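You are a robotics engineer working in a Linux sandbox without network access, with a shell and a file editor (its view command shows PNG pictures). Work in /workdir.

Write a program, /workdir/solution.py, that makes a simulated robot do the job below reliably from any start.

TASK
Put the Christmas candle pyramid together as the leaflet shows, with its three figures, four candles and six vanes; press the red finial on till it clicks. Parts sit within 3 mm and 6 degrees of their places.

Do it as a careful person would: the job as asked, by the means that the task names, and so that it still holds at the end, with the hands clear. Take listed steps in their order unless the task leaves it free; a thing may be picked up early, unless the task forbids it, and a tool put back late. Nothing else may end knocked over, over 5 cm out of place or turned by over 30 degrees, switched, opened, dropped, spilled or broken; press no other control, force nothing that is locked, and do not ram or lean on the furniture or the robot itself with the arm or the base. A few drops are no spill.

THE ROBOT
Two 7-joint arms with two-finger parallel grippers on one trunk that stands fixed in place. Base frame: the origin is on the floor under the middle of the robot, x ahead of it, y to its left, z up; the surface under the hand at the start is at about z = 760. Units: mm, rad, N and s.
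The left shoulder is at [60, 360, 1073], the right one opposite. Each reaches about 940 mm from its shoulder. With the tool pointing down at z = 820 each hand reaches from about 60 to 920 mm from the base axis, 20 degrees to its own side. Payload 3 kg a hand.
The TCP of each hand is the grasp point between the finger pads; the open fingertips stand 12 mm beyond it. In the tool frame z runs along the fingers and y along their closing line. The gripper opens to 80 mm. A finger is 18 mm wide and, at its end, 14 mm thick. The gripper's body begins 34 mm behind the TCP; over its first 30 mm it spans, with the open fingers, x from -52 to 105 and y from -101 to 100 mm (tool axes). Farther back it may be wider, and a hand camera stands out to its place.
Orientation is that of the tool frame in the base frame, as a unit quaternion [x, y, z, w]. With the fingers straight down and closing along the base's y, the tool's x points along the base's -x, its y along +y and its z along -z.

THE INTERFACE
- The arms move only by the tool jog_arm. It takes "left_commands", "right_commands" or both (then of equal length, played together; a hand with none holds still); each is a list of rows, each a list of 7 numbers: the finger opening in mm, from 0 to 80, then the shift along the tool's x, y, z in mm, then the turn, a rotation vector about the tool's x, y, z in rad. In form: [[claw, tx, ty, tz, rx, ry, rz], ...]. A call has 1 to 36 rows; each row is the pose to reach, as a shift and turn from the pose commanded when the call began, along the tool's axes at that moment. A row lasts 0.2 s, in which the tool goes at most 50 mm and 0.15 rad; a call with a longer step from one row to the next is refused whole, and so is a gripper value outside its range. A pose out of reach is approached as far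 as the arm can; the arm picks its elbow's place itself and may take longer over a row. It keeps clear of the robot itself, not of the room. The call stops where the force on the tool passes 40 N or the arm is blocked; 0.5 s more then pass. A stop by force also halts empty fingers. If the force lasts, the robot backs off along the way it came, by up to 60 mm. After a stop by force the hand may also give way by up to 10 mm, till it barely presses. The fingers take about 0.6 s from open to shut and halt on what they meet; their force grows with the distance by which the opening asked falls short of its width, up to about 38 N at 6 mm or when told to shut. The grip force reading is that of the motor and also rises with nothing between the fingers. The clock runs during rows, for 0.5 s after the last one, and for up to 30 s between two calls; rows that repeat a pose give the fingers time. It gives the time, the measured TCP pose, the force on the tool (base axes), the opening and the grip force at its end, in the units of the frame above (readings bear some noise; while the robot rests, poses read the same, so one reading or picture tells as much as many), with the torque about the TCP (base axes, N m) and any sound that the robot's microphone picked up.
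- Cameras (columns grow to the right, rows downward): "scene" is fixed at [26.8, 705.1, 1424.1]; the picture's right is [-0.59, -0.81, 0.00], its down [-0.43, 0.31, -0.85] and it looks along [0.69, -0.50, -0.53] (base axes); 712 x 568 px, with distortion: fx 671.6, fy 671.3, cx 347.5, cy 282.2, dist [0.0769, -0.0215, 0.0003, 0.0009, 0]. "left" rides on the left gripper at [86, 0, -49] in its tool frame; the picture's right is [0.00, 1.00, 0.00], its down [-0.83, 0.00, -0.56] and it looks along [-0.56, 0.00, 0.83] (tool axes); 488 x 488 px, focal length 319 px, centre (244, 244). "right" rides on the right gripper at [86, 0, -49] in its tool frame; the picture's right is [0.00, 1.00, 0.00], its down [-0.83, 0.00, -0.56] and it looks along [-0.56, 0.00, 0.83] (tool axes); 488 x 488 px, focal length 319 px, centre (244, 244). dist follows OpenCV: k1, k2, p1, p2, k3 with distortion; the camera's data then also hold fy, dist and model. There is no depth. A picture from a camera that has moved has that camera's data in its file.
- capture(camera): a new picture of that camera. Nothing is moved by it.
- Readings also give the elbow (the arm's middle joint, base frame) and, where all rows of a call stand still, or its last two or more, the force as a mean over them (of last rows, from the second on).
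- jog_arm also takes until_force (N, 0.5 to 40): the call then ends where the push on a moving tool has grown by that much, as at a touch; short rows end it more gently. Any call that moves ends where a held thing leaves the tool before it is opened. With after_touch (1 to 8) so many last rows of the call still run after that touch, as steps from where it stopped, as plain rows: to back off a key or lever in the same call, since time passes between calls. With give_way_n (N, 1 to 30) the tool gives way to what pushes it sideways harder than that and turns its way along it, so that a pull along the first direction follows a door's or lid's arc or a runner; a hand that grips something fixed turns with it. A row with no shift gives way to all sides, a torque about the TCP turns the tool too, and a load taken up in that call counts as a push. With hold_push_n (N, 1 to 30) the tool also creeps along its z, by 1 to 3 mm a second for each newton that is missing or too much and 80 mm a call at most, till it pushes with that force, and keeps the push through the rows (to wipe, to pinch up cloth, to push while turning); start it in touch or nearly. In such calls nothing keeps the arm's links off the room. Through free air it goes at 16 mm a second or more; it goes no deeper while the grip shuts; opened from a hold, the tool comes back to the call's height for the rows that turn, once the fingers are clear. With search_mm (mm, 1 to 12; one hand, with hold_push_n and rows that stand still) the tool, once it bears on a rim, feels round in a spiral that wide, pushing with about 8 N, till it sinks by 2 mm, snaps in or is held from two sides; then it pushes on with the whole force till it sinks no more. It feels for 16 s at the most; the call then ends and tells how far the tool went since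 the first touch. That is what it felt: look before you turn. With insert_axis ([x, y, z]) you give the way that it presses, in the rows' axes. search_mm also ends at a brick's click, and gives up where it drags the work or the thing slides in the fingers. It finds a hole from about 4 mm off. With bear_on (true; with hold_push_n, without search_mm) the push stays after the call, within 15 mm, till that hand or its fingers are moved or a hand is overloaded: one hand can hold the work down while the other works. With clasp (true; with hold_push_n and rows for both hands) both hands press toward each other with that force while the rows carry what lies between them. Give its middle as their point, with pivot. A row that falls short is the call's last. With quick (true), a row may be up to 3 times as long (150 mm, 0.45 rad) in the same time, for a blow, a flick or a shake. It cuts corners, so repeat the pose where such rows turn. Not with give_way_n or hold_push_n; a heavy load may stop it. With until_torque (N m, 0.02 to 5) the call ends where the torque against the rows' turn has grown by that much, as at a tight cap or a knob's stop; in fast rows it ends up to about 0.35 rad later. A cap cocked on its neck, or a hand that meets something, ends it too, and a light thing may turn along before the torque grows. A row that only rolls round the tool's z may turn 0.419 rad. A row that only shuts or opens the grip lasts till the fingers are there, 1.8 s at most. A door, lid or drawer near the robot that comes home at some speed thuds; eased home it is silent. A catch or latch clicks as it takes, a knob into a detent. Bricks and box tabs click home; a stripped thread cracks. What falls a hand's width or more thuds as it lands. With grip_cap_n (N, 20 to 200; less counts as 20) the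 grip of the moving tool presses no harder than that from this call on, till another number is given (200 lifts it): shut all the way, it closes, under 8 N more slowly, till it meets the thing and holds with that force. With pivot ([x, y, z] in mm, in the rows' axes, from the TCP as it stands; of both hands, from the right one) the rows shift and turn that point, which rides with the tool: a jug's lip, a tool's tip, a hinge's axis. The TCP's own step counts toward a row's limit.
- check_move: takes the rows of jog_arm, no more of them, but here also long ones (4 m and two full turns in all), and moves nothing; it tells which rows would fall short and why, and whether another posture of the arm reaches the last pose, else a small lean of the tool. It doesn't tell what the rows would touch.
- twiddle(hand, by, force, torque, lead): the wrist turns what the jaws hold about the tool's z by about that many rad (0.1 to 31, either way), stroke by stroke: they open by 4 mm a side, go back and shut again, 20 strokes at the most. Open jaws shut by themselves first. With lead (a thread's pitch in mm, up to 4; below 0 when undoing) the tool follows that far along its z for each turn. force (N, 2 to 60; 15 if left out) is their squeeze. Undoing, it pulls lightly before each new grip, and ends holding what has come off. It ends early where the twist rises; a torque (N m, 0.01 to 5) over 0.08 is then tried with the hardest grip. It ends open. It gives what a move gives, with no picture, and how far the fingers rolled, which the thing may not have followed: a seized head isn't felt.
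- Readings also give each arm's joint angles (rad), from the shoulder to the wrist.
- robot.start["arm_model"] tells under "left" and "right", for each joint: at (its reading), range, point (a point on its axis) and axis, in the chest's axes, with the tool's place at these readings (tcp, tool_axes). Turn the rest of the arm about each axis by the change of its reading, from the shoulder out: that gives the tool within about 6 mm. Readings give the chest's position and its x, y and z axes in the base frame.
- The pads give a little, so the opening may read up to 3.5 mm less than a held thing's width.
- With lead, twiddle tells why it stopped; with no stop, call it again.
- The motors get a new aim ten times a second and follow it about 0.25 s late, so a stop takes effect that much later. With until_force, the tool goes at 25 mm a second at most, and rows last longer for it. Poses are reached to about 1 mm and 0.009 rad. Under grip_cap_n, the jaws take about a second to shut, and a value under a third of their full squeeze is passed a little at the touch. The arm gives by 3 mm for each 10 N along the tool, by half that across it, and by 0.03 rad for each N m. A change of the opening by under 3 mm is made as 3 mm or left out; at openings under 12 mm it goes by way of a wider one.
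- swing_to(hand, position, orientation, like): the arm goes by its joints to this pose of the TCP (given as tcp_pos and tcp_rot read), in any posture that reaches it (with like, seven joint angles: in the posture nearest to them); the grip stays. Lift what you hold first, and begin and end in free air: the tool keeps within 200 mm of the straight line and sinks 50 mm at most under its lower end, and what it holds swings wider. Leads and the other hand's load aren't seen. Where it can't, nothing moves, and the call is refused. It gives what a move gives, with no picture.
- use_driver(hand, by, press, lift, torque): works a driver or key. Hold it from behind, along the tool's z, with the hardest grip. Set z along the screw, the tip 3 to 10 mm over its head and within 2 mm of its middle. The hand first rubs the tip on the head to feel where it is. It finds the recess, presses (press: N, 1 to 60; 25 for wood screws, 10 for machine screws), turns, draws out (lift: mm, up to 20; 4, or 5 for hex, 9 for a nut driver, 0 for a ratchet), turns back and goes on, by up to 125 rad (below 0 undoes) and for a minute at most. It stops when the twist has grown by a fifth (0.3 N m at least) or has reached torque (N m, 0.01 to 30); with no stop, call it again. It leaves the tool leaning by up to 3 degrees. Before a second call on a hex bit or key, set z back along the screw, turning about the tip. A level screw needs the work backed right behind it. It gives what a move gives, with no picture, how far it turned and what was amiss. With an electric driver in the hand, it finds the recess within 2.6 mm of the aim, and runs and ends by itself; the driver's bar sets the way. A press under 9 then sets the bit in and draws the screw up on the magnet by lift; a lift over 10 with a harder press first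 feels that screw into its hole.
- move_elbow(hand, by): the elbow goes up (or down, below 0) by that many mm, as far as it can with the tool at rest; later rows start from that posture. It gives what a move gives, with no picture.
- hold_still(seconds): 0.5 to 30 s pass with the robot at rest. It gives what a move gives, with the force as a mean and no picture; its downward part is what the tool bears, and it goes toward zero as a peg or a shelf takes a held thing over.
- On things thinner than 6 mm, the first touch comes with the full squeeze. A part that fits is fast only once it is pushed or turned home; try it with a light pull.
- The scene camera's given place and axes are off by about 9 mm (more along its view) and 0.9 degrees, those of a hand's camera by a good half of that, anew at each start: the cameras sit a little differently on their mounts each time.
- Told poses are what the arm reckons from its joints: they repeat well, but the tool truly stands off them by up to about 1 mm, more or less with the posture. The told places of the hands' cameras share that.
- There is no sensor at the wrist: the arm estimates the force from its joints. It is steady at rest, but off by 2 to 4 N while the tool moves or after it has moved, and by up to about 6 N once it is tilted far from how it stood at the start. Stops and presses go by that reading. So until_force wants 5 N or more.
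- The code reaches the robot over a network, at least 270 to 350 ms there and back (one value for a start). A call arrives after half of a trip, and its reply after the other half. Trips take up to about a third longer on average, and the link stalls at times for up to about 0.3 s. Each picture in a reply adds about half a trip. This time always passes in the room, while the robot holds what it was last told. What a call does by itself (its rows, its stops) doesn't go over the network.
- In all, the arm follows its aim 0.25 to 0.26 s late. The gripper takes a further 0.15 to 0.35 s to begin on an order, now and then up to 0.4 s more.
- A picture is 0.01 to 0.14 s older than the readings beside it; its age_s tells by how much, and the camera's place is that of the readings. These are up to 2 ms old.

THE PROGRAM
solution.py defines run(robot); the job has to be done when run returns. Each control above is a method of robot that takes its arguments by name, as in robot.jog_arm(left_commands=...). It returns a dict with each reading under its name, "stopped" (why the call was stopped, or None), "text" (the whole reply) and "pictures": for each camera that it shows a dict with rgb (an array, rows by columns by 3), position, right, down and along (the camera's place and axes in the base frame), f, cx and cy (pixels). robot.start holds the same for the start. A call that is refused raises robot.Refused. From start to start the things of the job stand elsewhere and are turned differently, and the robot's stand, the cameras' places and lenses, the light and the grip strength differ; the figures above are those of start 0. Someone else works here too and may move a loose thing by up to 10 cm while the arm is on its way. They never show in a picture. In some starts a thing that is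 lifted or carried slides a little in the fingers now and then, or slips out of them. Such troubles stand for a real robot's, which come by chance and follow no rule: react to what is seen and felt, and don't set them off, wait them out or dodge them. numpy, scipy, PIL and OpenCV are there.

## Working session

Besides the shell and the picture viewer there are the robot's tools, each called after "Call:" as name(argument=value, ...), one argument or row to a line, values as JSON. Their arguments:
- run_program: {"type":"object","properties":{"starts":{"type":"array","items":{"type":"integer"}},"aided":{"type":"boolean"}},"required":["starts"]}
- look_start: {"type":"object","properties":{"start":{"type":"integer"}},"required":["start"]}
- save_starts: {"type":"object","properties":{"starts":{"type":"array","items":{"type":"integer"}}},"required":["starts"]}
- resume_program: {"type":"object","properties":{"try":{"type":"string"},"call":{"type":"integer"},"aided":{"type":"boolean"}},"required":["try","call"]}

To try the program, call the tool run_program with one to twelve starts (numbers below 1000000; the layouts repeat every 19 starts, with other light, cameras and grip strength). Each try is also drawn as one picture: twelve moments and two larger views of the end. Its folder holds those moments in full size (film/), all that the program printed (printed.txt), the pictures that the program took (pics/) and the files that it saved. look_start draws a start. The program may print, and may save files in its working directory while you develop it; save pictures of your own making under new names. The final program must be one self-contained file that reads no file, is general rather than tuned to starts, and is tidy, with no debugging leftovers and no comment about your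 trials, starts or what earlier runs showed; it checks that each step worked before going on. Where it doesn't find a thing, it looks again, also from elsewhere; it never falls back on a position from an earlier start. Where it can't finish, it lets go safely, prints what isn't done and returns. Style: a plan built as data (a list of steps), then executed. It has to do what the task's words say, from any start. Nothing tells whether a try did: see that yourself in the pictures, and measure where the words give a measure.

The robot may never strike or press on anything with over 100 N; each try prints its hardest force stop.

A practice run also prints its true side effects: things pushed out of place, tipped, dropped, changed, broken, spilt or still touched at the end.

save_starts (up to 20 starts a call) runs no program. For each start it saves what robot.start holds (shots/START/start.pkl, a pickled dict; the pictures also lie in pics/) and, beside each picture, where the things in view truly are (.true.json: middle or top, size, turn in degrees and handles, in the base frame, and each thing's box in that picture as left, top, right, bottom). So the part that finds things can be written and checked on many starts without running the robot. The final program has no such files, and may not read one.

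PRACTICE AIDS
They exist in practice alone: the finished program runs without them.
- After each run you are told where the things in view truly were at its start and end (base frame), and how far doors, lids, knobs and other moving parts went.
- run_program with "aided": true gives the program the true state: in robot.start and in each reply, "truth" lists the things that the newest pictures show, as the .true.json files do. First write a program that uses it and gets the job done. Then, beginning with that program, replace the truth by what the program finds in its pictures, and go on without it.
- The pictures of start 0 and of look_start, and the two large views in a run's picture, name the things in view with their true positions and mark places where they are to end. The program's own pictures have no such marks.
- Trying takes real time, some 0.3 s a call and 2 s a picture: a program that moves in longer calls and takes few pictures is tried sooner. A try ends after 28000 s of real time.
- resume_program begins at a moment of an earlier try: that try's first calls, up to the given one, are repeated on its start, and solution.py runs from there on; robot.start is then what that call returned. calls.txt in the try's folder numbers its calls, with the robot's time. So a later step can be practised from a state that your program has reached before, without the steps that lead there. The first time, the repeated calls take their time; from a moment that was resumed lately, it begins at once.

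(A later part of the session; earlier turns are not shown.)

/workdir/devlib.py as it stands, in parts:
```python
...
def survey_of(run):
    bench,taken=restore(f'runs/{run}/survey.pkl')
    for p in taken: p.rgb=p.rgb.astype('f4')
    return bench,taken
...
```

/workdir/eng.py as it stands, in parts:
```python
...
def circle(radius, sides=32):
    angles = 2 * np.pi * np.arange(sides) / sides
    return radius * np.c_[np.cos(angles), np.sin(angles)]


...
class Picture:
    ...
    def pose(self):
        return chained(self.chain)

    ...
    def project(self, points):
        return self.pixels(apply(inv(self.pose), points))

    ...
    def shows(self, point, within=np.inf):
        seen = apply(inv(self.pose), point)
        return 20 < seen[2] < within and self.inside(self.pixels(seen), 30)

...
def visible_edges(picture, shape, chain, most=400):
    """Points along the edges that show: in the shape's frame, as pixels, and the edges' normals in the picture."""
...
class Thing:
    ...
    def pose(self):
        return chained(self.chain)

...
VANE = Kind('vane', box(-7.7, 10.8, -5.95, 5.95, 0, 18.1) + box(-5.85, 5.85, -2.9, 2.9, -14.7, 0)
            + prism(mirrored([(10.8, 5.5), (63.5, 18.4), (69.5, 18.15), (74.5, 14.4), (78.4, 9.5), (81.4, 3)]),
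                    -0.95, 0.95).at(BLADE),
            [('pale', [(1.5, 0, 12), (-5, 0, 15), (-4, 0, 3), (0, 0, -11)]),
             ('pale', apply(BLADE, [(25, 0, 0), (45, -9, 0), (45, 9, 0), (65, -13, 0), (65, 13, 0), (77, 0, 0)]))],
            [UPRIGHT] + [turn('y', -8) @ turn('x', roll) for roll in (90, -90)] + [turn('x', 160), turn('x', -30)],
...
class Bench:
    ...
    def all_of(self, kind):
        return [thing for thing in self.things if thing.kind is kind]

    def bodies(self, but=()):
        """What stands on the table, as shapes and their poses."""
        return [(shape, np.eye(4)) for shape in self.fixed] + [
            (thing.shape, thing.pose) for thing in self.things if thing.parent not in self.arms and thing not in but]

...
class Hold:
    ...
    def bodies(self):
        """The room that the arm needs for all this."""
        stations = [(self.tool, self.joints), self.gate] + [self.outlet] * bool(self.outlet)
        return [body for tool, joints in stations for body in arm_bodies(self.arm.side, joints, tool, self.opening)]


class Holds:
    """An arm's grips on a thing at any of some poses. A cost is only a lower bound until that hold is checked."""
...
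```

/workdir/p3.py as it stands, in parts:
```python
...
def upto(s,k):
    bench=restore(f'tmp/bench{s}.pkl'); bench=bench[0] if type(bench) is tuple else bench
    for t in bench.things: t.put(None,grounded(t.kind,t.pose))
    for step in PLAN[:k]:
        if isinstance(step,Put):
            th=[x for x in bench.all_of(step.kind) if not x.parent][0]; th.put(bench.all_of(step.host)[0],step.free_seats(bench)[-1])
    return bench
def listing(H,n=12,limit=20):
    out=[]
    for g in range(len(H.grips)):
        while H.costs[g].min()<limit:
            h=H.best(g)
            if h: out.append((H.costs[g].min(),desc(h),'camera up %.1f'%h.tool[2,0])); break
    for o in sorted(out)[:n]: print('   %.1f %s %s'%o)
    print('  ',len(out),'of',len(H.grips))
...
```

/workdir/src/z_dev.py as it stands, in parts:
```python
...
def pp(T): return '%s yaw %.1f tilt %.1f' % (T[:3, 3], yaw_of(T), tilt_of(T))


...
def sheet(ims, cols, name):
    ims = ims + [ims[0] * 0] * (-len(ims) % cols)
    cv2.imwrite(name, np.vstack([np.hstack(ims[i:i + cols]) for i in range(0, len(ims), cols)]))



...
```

```bash
cd /workdir; cut -c1-175 runs/020_start23/log.txt | grep -v swing_to | sed 's/  */ /g'; cat tmp/o1.txt | grep -E "start|FAIL|DOWN|CRANK|finial"
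```

```text
 313 556s choose beam cost 3.5 [ 637.57 -333.66 769.63] yaw 88.1 tilt 0.2 r[w28 o44 at [-61 0 14] lean 10 az 269] -> r[w28 o44 at [-61 0 14] lean 10 az 270]
 314 559s r jog_arm 1 tcp [736.3 -30.5 965.5] F [ 0.5 -0.5 0.8] w 44.0 
 317 563s track beam 0.84 n2 [ 637.99 -333.48 769.21] yaw 88.0 tilt 0.7
 318 566s r jog_arm 3 tcp [ 636. -397.4 804.1] F [0.5 0.2 0.7] w 44.0 
 319 566s track beam 0.79 n2 [ 637.69 -333.63 769.38] yaw 88.0 tilt 0.6
 320 568s r jog_arm 5 {'until_force': 12} tcp [ 636.3 -393.9 783.9] F [-0.1 -1.3 3.2] w 44.0 
 321 570s r jog_arm 1 tcp [ 636.5 -393.5 783.8] F [ 0.1 -0.2 4. ] w 27.2 
 322 572s r jog_arm 6 tcp [ 635.5 -393.4 837.9] F [-0.5 0.3 -0.9] w 27.2 
 323 572s track beam 0.7 n11 in hand [-0.32 -0.12 -0.32 -0.53 0.29 0.4 ]
 323 572s choose beam cost 0.7 [ 637.45 -334.31 823.99] yaw 87.8 tilt 1.0 inhand -> r[w28 o44 at [-61 0 14] lean 10 az 267]
 329 585s track beam 0.64 n11 in hand [-1.41 -1.13 0.2 -7.47 0.33 1.43] on host [ -0.71 -0.42 241.49 0.11 -11.07 -179.29]
 330 592s r jog_arm 10 {'until_force': 10} tcp [768.7 -42.7 955.4] F [ 1.4 -1.2 0.8] w 27.2 
 332 592s track beam 0.81 n2 in hand [-0.41 -0.04 -0.14 -0.09 0.6 0.13] on host [ 2.36 0.84 181.59 -0.35 -11.47 179.56]
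 333 595s r jog_arm 5 tcp [768.6 -42.8 955.4] F [-0.1 -0.4 1.4] w 27.2 
 335 595s track beam 0.81 n2 in hand [-0.82 -0.02 0.15 0.18 0.45 0.06] on host [ 2.01 -0.95 181.51 0.35 -0.54 180. ]
 336 598s r jog_arm 7 {'until_force': 7} tcp [768.7 -42.2 946. ] F [ 0.7 -0.1 1.9] w 27.2 
 337 600s r jog_arm 4 tcp [769.9 -40. 937. ] F [ 0.3 -0.1 0.9] w 27.2 
 339 600s track beam 0.83 n2 in hand [-0.43 0.01 -0.05 0.08 0.6 0.11] on host [ -0.04 0.11 162.58 -0.34 0.25 179.98]
 340 604s r jog_arm 10 {'until_force': 7} tcp [769.5 -40.1 921.9] F [0.9 0.1 0.9] w 27.2 
 342 604s track beam 0.83 n2 in hand [-0.27 0.01 -0.17 0.14 0.68 0.1 ] on host [ 0.18 -0.3 147.56 -0.26 -0.53 179.97]
 343 608s r jog_arm 7 tcp [768.5 -48.2 964.6] F [ 1.9 0.3 -1.2] w 44.1 
 345 608s track beam 0.79 n2 [770.06 19.12 907.28] yaw -90.2 tilt 0.3 on host [ 0.51 -0.3 147.26 0.08 -0.32 -0.15]
 345 608s CHECKPOINT 9 call 345 real 89
 345 608s choose candle cost 8.9 [854.06 317.86 771.11] yaw -4.9 tilt 1.1 l[w14 o30 at [ 3 0 36] lean 60 az 144] => r[w14 o30 at [ 7 0 61] lean 100 az 260] -> r[w14 o30 at
 347 619s track candle 0.72 n2 [857.3 315.16 771.72] yaw -4.7 tilt 0.6
 348 623s l jog_arm 7 tcp [838.9 328.8 818.2] F [-0.9 0. 1.5] w 30.0 
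 349 623s track candle 0.73 n2 [856.54 315.78 772.32] yaw -4.8 tilt 0.5
 350 625s l jog_arm 5 {'until_force': 12} tcp [852.8 318.8 807.4] F [-2. 0.2 0.4] w 30.0 
 351 627s l jog_arm 1 tcp [852.8 318.8 807.7] F [-1.8 0. 0.5] w 13.2 
 352 630s l jog_arm 11 tcp [851.1 320.9 892.5] F [-1.4 -3.2 1. ] w 13.2 
 353 630s track candle 0.81 n2 in hand [-0.31 -0.08 0.59 0.17 -0.04 0.07]
 353 630s choose candle cost 7.5 [854.52 317.8 856.95] yaw 145.2 tilt 1.0 inhand => r[w14 o30 at [ 9 1 66] lean 91 az 268] -> r[w14 o30 at [ 9 1 66] lean 80 az 262]
 355 634s r jog_arm 1 tcp [768.9 -48.5 964.8] F [ 1.1 -1.2 -1.3] w 30.1 
 359 639s track candle 0.82 n2 in hand [-0.67 0.09 0.25 -0.34 -0.78 -0.11]
 360 642s r jog_arm 4 tcp [627. 142.2 902. ] F [ 0.9 -2.3 2.8] w 30.1 
 361 642s track candle 0.79 n2 in hand [-0.64 0.09 0.25 -0.47 -0.76 -0.05]
 362 644s r jog_arm 5 {'until_force': 12} tcp [628. 163.8 901.8] F [ 0.9 -2. 2.3] w 30.1 
 363 646s r jog_arm 1 tcp [627.9 163.8 902. ] F [ 0.5 -1.8 2.2] w 12.3 
 364 649s l jog_arm 9 tcp [631.5 232.2 922.8] F [-1.7 -1.4 0.9] w 30.1 
 365 649s track candle 0.78 n2 in hand [-0.38 0.02 2.23 -0.01 -0.44 0.18]
 365 649s choose candle cost 1.2 [654.79 184.71 845.61] yaw -95.0 tilt 25.9 inhand -> r[w13 o29 at [11 1 66] lean 80 az 260]
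 372 660s track candle 0.81 n2 in hand [ 0.42 0.04 1.68 -0.07 -0.29 0.09] on host [123.89 57.1 106.18 0.17 0.2 -17.57]
 373 664s r jog_arm 13 tcp [834. -57.1 861.7] F [0.6 0. 1.4] w 12.5 
 375 664s track candle 0.77 n2 in hand [ 0.19 0.01 1.9 -0.15 -0.39 0.2 ] on host [ 67.48 65.85 36.21 -0.33 -0.22 -17.7 ]
 376 667s r jog_arm 4 tcp [833.5 -55.7 861.9] F [ 1.2 -1.6 2.6] w 12.5 
 378 667s track candle 0.8 n2 in hand [ 0.2 0.01 1.98 -0.32 -0.41 0.2 ] on host [ 65.77 65.83 36.64 0.11 0.07 -17.89]
 379 672s r jog_arm 11 {'until_force': 7} tcp [834.4 -55.8 845.5] F [-0.7 -1.9 6.9] w 12.6 
 381 672s track candle 0.73 n2 in hand [ 0.23 0. 1.98 -0.33 -0.71 0.25] on host [ 65.99 66.33 19.94 0.01 -0.09 -17.4 ]
 382 677s r jog_arm 12 tcp [ 823.2 -121.7 923.8] F [ 1.2 -0.8 0.8] w 29.5 
 384 677s track candle 0.75 n2 [836.7 -46.32 779.94] yaw -47.6 tilt 0.2 on host [65.88 66.41 19.93 -0.16 -0.14 42.44]
 384 677s CHECKPOINT 10 call 384 real 195
 384 677s choose candle cost 1.6 [855.58 274.61 770.11] yaw -11.2 tilt 1.0 l[w14 o30 at [-1 0 61] lean 10 az 133] -> l[w14 o30 at [-1 0 61] lean 10 az 165]
 387 682s track candle 0.74 n2 [855.71 272.33 770.3 ] yaw -7.5 tilt 1.3
 388 686s l jog_arm 6 tcp [852.6 276.2 853.9] F [-1.3 -1.7 -1. ] w 30.1 
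 389 686s track candle 0.75 n2 [855.18 273.19 770.39] yaw -5.0 tilt 0.7
 390 688s l jog_arm 5 {'until_force': 12} tcp [854.9 273.7 832.2] F [-3.1 0.2 0.5] w 30.1 
 391 690s l jog_arm 1 tcp [854.9 273.7 832.5] F [-3. 0.2 0.6] w 13.2 
 392 693s l jog_arm 10 tcp [856.4 275.2 908.3] F [ 0.7 -1.5 -0.8] w 13.2 
 393 693s track candle 0.74 n2 in hand [-1.08 -0.19 1.23 -0.48 0.86 -0.68]
 393 693s choose candle cost 0.7 [856.48 274.39 845.87] yaw -40.3 tilt 0.9 inhand -> l[w14 o30 at [-2 0 62] lean 11 az 162]
 399 706s track candle 0.78 n2 in hand [-0.61 0.04 0.92 -0.14 0.53 -1.09] on host [ 67.5 -66.46 135.06 -0.25 -0.69 75.48]
 400 711s l jog_arm 14 tcp [704.3 -44.6 859.5] F [-0.9 -0.4 -0.9] w 13.2 
 402 711s track candle 0.78 n2 in hand [-0.46 0.03 0.88 -0.35 0.78 -1.15] on host [ 65.61 -65.86 36.61 -0.14 0.06 75.16]
 403 715s l jog_arm 11 {'until_force': 7} tcp [704.3 -45.6 842.7] F [0.7 0.5 3. ] w 13.2 
 405 715s track candle 0.78 n2 in hand [-0.14 0.03 0.85 -0.42 1.99 -0.95] on host [ 65.88 -67.16 19.72 -0.63 1.16 74.93]
 406 720s l jog_arm 10 tcp [690.7 -42.4 917.1] F [-0.1 0.4 -0.6] w 30.2 
 408 720s track candle 0.77 n2 [703.06 -46.18 779.77] yaw -135.5 tilt 0.9 on host [ 65.8 -67.29 19.74 -0.92 -0.08 -45.54]
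 408 720s CHECKPOINT 11 call 408 real 267
 408 720s choose candle cost 1.5 [855.14 230.77 769.13] yaw 17.4 tilt 0.2 l[w14 o30 at [-1 0 61] lean 10 az 128] -> l[w14 o30 at [-1 0 61] lean 10 az 145]
 411 726s track candle 0.72 n2 [854.73 229.19 769.55] yaw 17.5 tilt 0.6
 412 729s l jog_arm 6 tcp [853. 231.8 853.9] F [ 0.8 -1.3 0. ] w 30.2 
 413 729s track candle 0.74 n2 [855.15 229.19 769.84] yaw 17.7 tilt 0.3
 414 732s l jog_arm 5 {'until_force': 12} tcp [855.1 229.4 832. ] F [ 1.7 -1.1 1.6] w 30.2 
 415 733s l jog_arm 1 tcp [855. 229.5 832.1] F [ 0.7 -0.5 0.8] w 13.2 
 416 736s l jog_arm 9 tcp [855. 230.3 888.5] F [-2.5 -0.1 0. ] w 13.2 
 417 736s track candle 0.76 n2 in hand [-0.47 0.08 0.63 0.09 -0.35 -0.31]
 417 736s choose candle cost 0.5 [855.92 229.36 825.81] yaw -52.3 tilt 0.4 inhand -> l[w14 o30 at [-1 0 62] lean 10 az 141]
 423 744s track candle 0.79 n2 in hand [-0.07 0.04 0.25 0.13 -0.5 -0.46] on host [-65.48 -66.25 108.64 0.07 -0.35 50.04]
 424 749s l jog_arm 11 tcp [704.6 86.5 858.4] F [-1.7 -1.5 0.2] w 13.2 
 426 749s track candle 0.81 n2 in hand [ 0.01 0.04 0.24 0.08 -0.5 -0.47] on host [-65.88 -65.65 36.74 0.07 -0.28 50.01]
 427 753s l jog_arm 11 {'until_force': 7} tcp [704.6 85.9 842.1] F [-1.1 -0.9 3.9] w 13.2 
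 429 753s track candle 0.78 n2 in hand [ 0.12 -0. 0.29 -0.02 -0.4 -0.41] on host [-66.17 -65.8 20.14 0.14 0.21 49.92]
 430 758s l jog_arm 10 tcp [695. 94.4 917.7] F [ 0.5 -0.3 -1. ] w 30.2 
 432 758s track candle 0.79 n2 [704.4 86.11 779.85] yaw 140.3 tilt 0.1 on host [ -66.44 -65.92 19.83 -0.07 0.18 -129.75]
 432 758s CHECKPOINT 12 call 432 real 327
 432 758s choose candle cost 3.9 [855.3 187.31 769.87] yaw 6.7 tilt 0.9 l[w14 o30 at [ 3 0 59] lean 79 az 137] -> l[w14 o30 at [ 3 0 59] lean 80 az 95]
 435 765s track candle 0.73 n2 [858.77 182.36 771.86] yaw 6.5 tilt 1.0
 436 768s l jog_arm 9 tcp [838.9 200.7 834. ] F [-2.1 -0.6 0.8] w 30.2 
 437 768s track candle 0.76 n2 [857.85 183.09 772.45] yaw 5.7 tilt 0.7
 438 771s l jog_arm 5 {'until_force': 12} tcp [854.2 186.6 830.1] F [-2.4 -0.5 2.3] w 30.2 
 439 772s l jog_arm 1 tcp [854.2 186.8 830.2] F [-2.3 -0.5 2.5] w 12.7 
 440 776s l jog_arm 15 tcp [852.3 189.6 958.2] F [-1. -1.5 -0.4] w 12.7 
 441 776s track candle 0.72 n2 in hand [-0.1 -0.03 -0.79 -0.02 -0.54 -0.04]
 441 776s choose candle cost 1.7 [854.58 187.97 900.44] yaw 136.4 tilt 1.1 inhand -> l[w14 o30 at [ 3 0 59] lean 81 az 98]
 445 781s track candle 0.77 n2 in hand [-0.39 -0.01 -0.58 -0.11 -0.73 -0.06] on host [-135.88 56.94 117.12 -0.8 -0.24 -172.69]
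 446 786s l jog_arm 15 tcp [836. 87.7 856.8] F [-3.2 -1.7 2.6] w 12.7 
 448 786s track candle 0.77 n2 in hand [-0.18 -0.02 -0.73 -0.16 -0.68 -0.09] on host [ -65.34 65.69 36.88 -0.29 -0.15 -172.46]
 449 789s l jog_arm 4 tcp [836. 89.1 856.3] F [-1.3 0.4 2.4] w 12.7 
 451 789s track candle 0.78 n2 in hand [ 0. -0.02 -0.85 -0.09 -0.65 -0.1 ] on host [ -66.28 65.82 36.49 0.41 0.17 -172.38]
 452 793s l jog_arm 11 {'until_force': 7} tcp [837. 88.9 840.1] F [-3.4 -1.3 6.5] w 12.7 
 454 793s track candle 0.68 n11 in hand [-0.46 -0.01 -0.59 -0.13 -1.26 -0.07] on host [ -66.74 66.49 19.69 -1.14 -0.31 -172.49]
 455 800s l jog_arm 15 tcp [819.4 226.2 862.8] F [-1. -1.9 2. ] w 29.7 
 457 800s track candle 0.79 n2 [836.79 86.38 779.83] yaw 46.9 tilt 0.7 on host [-66.78 66.47 19.82 0.85 0.34 136.94]
 457 800s CHECKPOINT 13 call 457 real 395
 457 800s choose hub cost 1.6 [ 673.14 -170.13 769.82] yaw 28.0 tilt 0.1 r[w20 o36 at [-1 0 31] lean 10 az 268] -> r[w20 o36 at [-1 0 31] lean 10 az 215]
 460 806s track hub 0.89 n2 [ 672.55 -170.1 769.7 ] yaw 27.7 tilt 0.2
 461 808s r jog_arm 5 tcp [ 673.5 -173.7 822.9] F [-0.4 -0.3 0.2] w 35.6 
 462 808s track hub 0.89 n2 [ 672.62 -170.17 769.81] yaw 27.8 tilt 0.1
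 463 811s r jog_arm 5 {'until_force': 12} tcp [ 673.2 -170.1 801. ] F [ 1.1 -1.5 0.2] w 35.6 
 464 812s r jog_arm 1 tcp [ 673.3 -170.2 801.1] F [ 1.2 -1.6 0.2] w 18.1 
 465 814s r jog_arm 3 tcp [ 673.7 -169.9 826.8] F [ 0.6 -1.3 -0.9] w 18.1 
 466 814s track hub 0.81 n2 in hand [-1.13 -0.1 0.28 -0.3 -0.25 -0.08]
 466 814s choose hub cost 0.9 [ 673.73 -169.5 795.81] yaw 88.1 tilt 0.4 inhand -> r[w19 o35 at [-2 0 32] lean 10 az 213]
 471 822s track hub 0.83 n2 in hand [-1.27 0.07 0.36 -0.07 -0.03 0.07] on host [ 1.96 1.07 235.34 -0.39 0.13 119.67]
 472 825s r jog_arm 6 tcp [ 769. 19. 1007.5] F [ 0.5 -0.5 0.4] w 18.1 
 474 825s track hub 0.81 n2 in hand [-1.25 0.07 0.34 -0.05 -0.04 0.06] on host [ 0.04 0.56 211.67 -0.11 -0.26 119.69]
 475 828s r jog_arm 4 tcp [ 769.4 17.6 1007.6] F [ 0.3 -0.1 0.7] w 18.1 
 477 828s track hub 0.8 n2 in hand [-1.25 0.08 0.34 -0.05 -0.04 0.08] on host [ 0.7 0.26 211.69 0.19 0.31 119.66]
 478 831s r jog_arm 4 tcp [ 767.8 19.2 1007.2] F [-0.1 -0.4 -0.3] w 18.1 
 480 831s track hub 0.81 n2 in hand [-1.26 0.07 0.36 -0.07 -0.05 0.05] on host [ -0.37 -0.77 211.35 -0.05 -0.14 119.97]
 481 834s r jog_arm 4 tcp [ 769.6 18.6 1007.2] F [-0.3 0. 0.4] w 18.1 
 483 834s track hub 0.8 n2 in hand [-1.26 0.07 0.36 -0.05 -0.03 0.08] on host [ 0.55 0.57 211.15 -0.01 -0.15 119.95]
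 484 837s r jog_arm 4 tcp [ 768.8 19.1 1007.5] F [ 0.3 -0.5 -0.9] w 18.1 
 486 837s track hub 0.8 n2 in hand [-1.25 0.07 0.35 -0.06 -0.05 0.08] on host [ -0.13 0.05 211.53 0.02 -0.17 120.01]
 487 842s r jog_arm 16 {'until_force': 7} tcp [769.1 19.3 969.2] F [-0.6 -2.1 5.5] w 18.1 
 489 842s track hub 0.85 n2 in hand [-1.29 0.06 0.4 -0.03 -0.06 0.1 ] on host [ -0.15 -0.24 172.42 0.04 0.14 119.93]
 490 846s r jog_arm 7 tcp [ 762.3 15.1 1014.5] F [ 0.9 -0.6 -2.3] w 35.0 
 492 846s track hub 0.86 n2 [770.37 18.89 938.54] yaw -84.8 tilt 0.1 on host [ -0.27 0.25 172.43 0.02 -0.06 -0.11]
 492 846s CHECKPOINT 14 call 492 real 487
start 25 by 20
turntable  1s CRANK -60 l[w24 o40 at [ 1  0 35] lean 20 az 220] CRANK -59 l[w24 o40 at [-2  0 35] lean 30 az 130]
bear       4s (748,347 t0) l[w33 o49 at [ 1  0 28] lean 0 az 45] DOWN (589,-39 t0) (590,-40 t0) r[w33 o49 at [ 1 -2 27] lean 30 az 225] -> az179 lean 29/179 o16
vane       5s FAIL there is no way to put a vane on the hub [ 827.58 -451.98  775.62] yaw 27.7 tilt 27.0
vane       3s FAIL there is no way to put a vane on the hub [ 754.53 -472.55  767.23] yaw 179.9 tilt 74.1
finial    21s FAIL there is no way to put a finial on the spindle [ 907.94 -304.92  769.37] yaw -122.8 tilt 88.2
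start 34 by 119
turntable  1s CRANK -60 l[w24 o40 at [ 1  0 35] lean 20 az 220] CRANK -59 l[w24 o40 at [-2  0 35] lean 30 az 130]
bear       2s (801,422 t1) l[w33 o49 at [ 1  1 27] lean 21 az 164] DOWN (589,59 t0) (590,59 t0) l[w33 o49 at [ 1 -2 27] lean 30 az 270] -> az179 lean 30/179 o16
candle     8s FAIL there is no way to put a candle on the base [859.08 322.42 778.63] yaw 91.0 tilt 91.4
vane       5s FAIL there is no way to put a vane on the hub [ 901.08 -177.48  770.77] yaw 60.0 tilt 57.6
vane       3s FAIL there is no way to put a vane on the hub [ 730.57 -144.43  777.3 ] yaw -118.9 tilt 73.7
finial     0s (702,-330 t90) r[w19 o35 at [-3  0 20] lean 41 az 219] -> az0 lean 49/229 o16
start 37 by 20
turntable  1s CRANK -60 l[w24 o40 at [ 1  0 35] lean 20 az 220] CRANK -59 l[w24 o40 at [-2  0 35] lean 30 az 130]
vane       4s FAIL there is no way to put a vane on the hub [ 924.15 -310.11  767.07] yaw -101.5 tilt 89.6
vane       2s FAIL there is no way to put a vane on the hub [ 770.68 -157.78  784.99] yaw 0.6 tilt 2.7
finial     3s (688,-403 t89) r[w19 o29 at [-5  0 -2] lean 3 az 217] => l[w19 o35 at [ 0  0 22] lean 40 az 120] -> az0 lean 0/158 o16
start 20 by -29
turntable  1s CRANK -60 r[w24 o40 at [ 1  0 35] lean 20 az 220] CRANK -59 l[w24 o40 at [-2  0 35] lean 30 az 140]
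bear       2s (799,390 t0) l[w12 o28 at [-3  0 26] lean 10 az 167] DOWN (589,30 t0) (590,30 t0) r[w33 o49 at [ 1 -2 27] lean 30 az 270] -> az179 lean 30/179 o16
vane       2s CRANK 60 r[w2 o18 at [61  1 12] lean 83 az 223] (735,-517 t78) r[w33 o43 at [ 0 -9  4] lean 5 az 315] => l[w2 o18 at [59  3 13] lean 44 az 85] -> az29 lean 61/102 o15
finial     3s (885,-480 t88) r[w19 o35 at [-4  0 -4] lean 33 az 220] => l[w19 o35 at [-1  0 21] lean 112 az 109] -> az0 lean 19/149 o16
start 22 by 20
turntable  1s CRANK -60 l[w24 o40 at [ 1  0 35] lean 20 az 220] CRANK -59 l[w24 o40 at [-2  0 35] lean 30 az 130]
vane       3s FAIL there is no way to put a vane on the hub [ 595.28 -194.86  767.2 ] yaw -109.6 tilt 90.0
finial     1s (725,-437 t89) r[w19 o35 at [-3  0 20] lean 40 az 186] -> az0 lean 50/247 o16
```

```bash
cd /workdir && cat > v1.py <<'E'
from p3 import *
ims=[]
for run,s,xy in (('013_start27',27,(813,-324)),('013_start27',27,(884,-162)),('013_start25',25,(827,-452)),('013_start25',25,(754,-472)),('013_start34',34,(901,-177)),('013_start34',34,(730,-144)),('013_start37',37,(924,-310)),('013_start22',22,(595,-195))):
    b,taken=survey_of(run); bench=upto(s,14)
    f=min(bench.all_of(VANE),key=lambda v:np.linalg.norm(v.pose[:2,3]-xy)); print(s,pp(f.pose),'x',f.pose[:3,0],'y',f.pose[:3,1],'%.2f'%f.score)
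    for arm in bench.arms:
        H=Holds(bench.bodies([f]),arm,f,[f.pose],VANE.grips)
        if np.isfinite(H.costs).sum(): print('  pick',arm.side,np.isfinite(H.costs).sum()); listing(H,2)
    ps=sorted([p for p in taken if p.shows(f.middle,600)],key=lambda p:np.linalg.norm(p.pose[:3,3]-f.middle))[:3]
    for p in ps+[ps[-1]]*(3-len(ps)):
        c=p.project(f.middle); w=300; sc=w/150*np.linalg.norm(p.pose[:3,3]-f.middle)/319
        M=np.array([[sc,0,w/2-c[0]*sc],[0,sc,w/2-c[1]*sc]])
        im=cv2.warpAffine(np.ascontiguousarray(p.rgb.astype('u1')[...,::-1]),M,(w,w),flags=cv2.INTER_CUBIC)
        im=(255*(im/255.)**.9).astype('u1'); p.covers=[]
        for q in visible_edges(p,f.shape,f.chain,900)[1]: cv2.circle(im,tuple(int(v) for v in M@np.r_[q,1]),1,(0,0,255),-1)
        ims+= [im]
sheet(ims,6,'tmp/a.png')
E
python v1.py
```

```text
27 [ 813.02 -324.35  783.09] yaw 167.9 tilt 40.5 x [-0.98  0.21 -0.01] y [-0.16 -0.74 -0.65] 1.05
27 [ 884.53 -162.6   775.33] yaw 14.6 tilt 87.4 x [0.97 0.25 0.  ] y [-0.01  0.04 -1.  ] 0.85
  pick right 17
   0 of 338
25 [ 827.58 -451.98  775.62] yaw 27.7 tilt 27.0 x [ 0.86  0.45 -0.24] y [-0.51  0.77 -0.39] 0.94
25 [ 754.53 -472.55  767.23] yaw 179.9 tilt 74.1 x [-1.    0.    0.07] y [-0.07 -0.27 -0.96] 0.85
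  pick right 32
   0 of 338
34 [ 901.08 -177.48  770.77] yaw 60.0 tilt 57.6 x [ 0.5   0.86 -0.08] y [-0.5   0.21 -0.84] 1.11
34 [ 730.57 -144.43  777.3 ] yaw -118.9 tilt 73.7 x [-0.48 -0.87  0.07] y [ 0.21 -0.19 -0.96] 1.05
  pick left 17
   0 of 338
  pick right 53
   0 of 338
37 [ 924.15 -310.11  767.07] yaw -101.5 tilt 89.6 x [-0.2  -0.97  0.16] y [-0.02 -0.15 -0.99] 0.90
22 [ 595.28 -194.86  767.2 ] yaw -109.6 tilt 90.0 x [-0.33 -0.93  0.14] y [-0.05 -0.13 -0.99] 0.94
  pick left 56
   0 of 338
  pick right 95
   0 of 338
```

View /workdir/tmp/a.png

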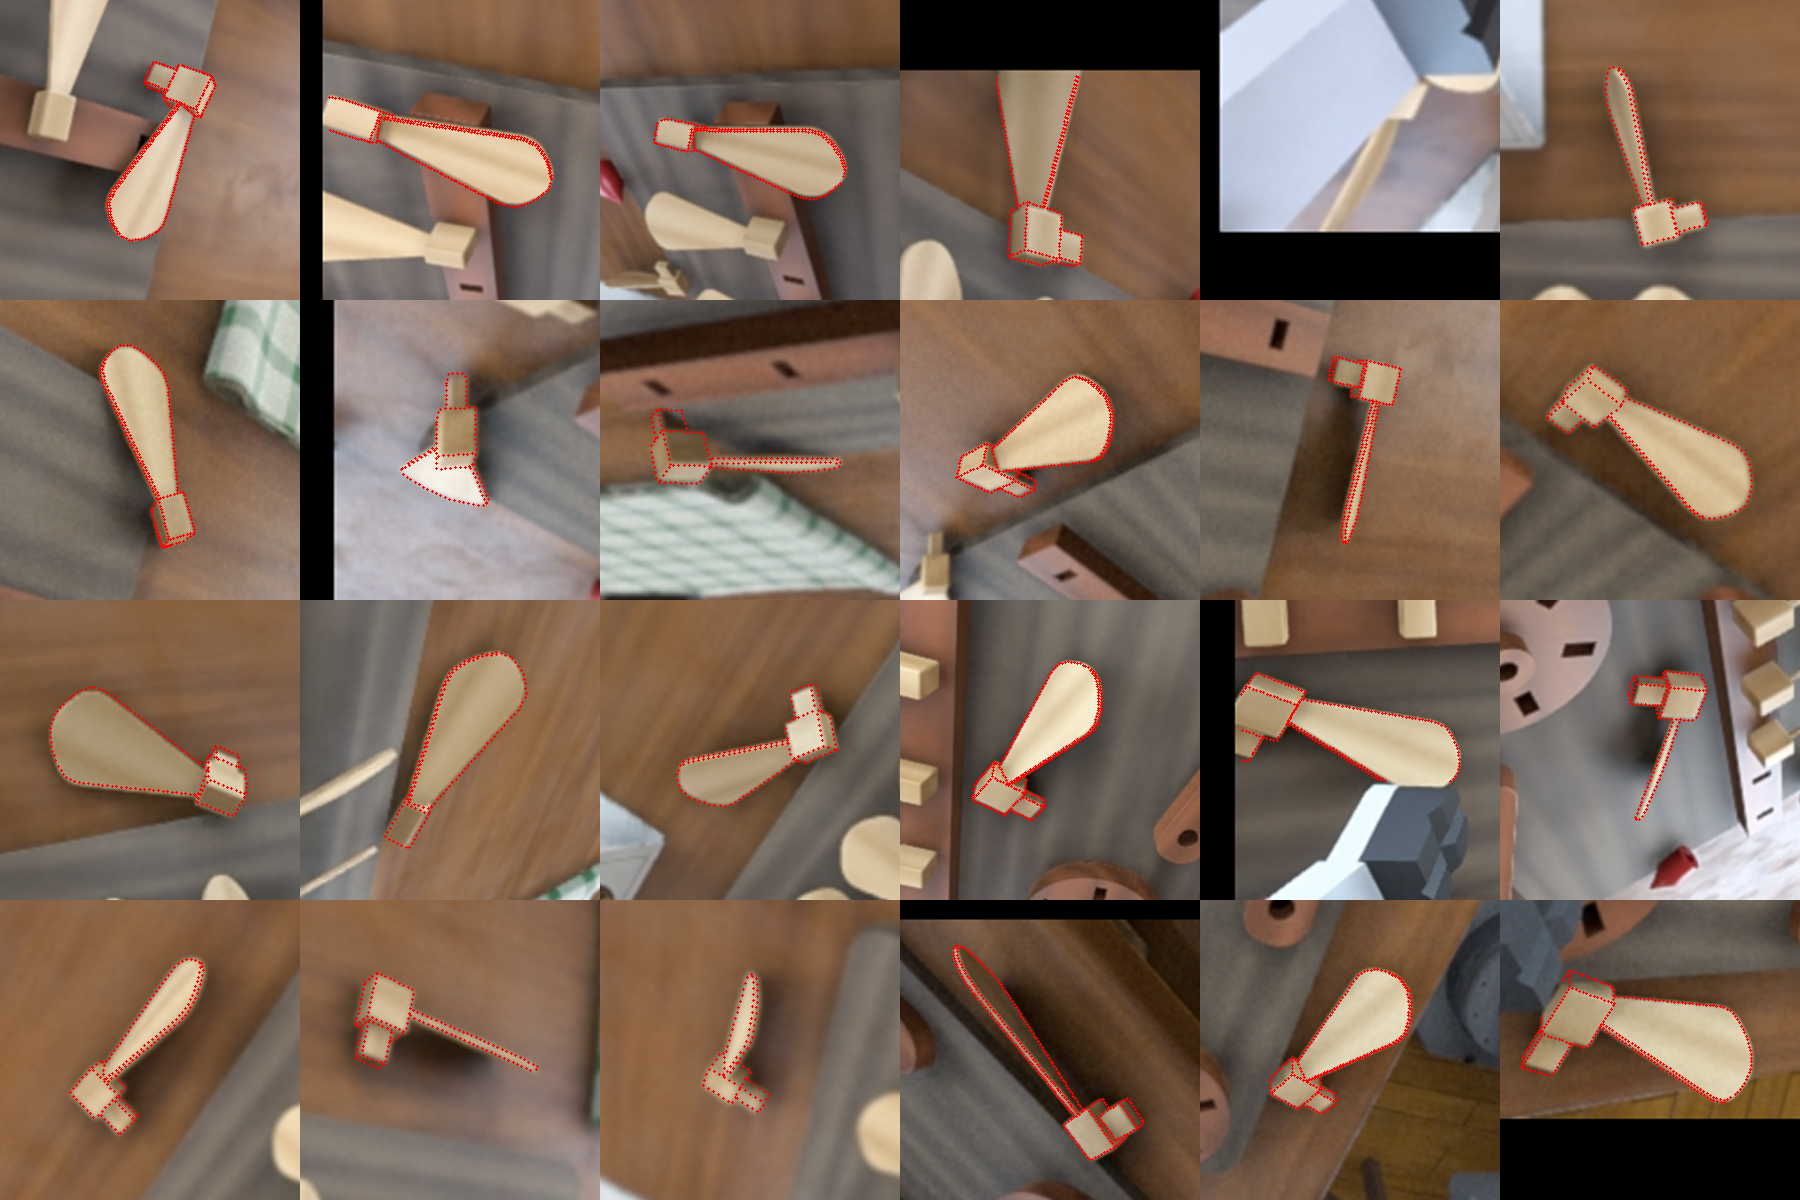

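```bash
cd /workdir && python -c "
import cv2
a=cv2.imread('runs/020_start23/step08.png'); cv2.imwrite('tmp/a.png',cv2.resize(a[:780],None,fx=.8,fy=.8,interpolation=cv2.INTER_AREA))"
```

```text
(no output)
```

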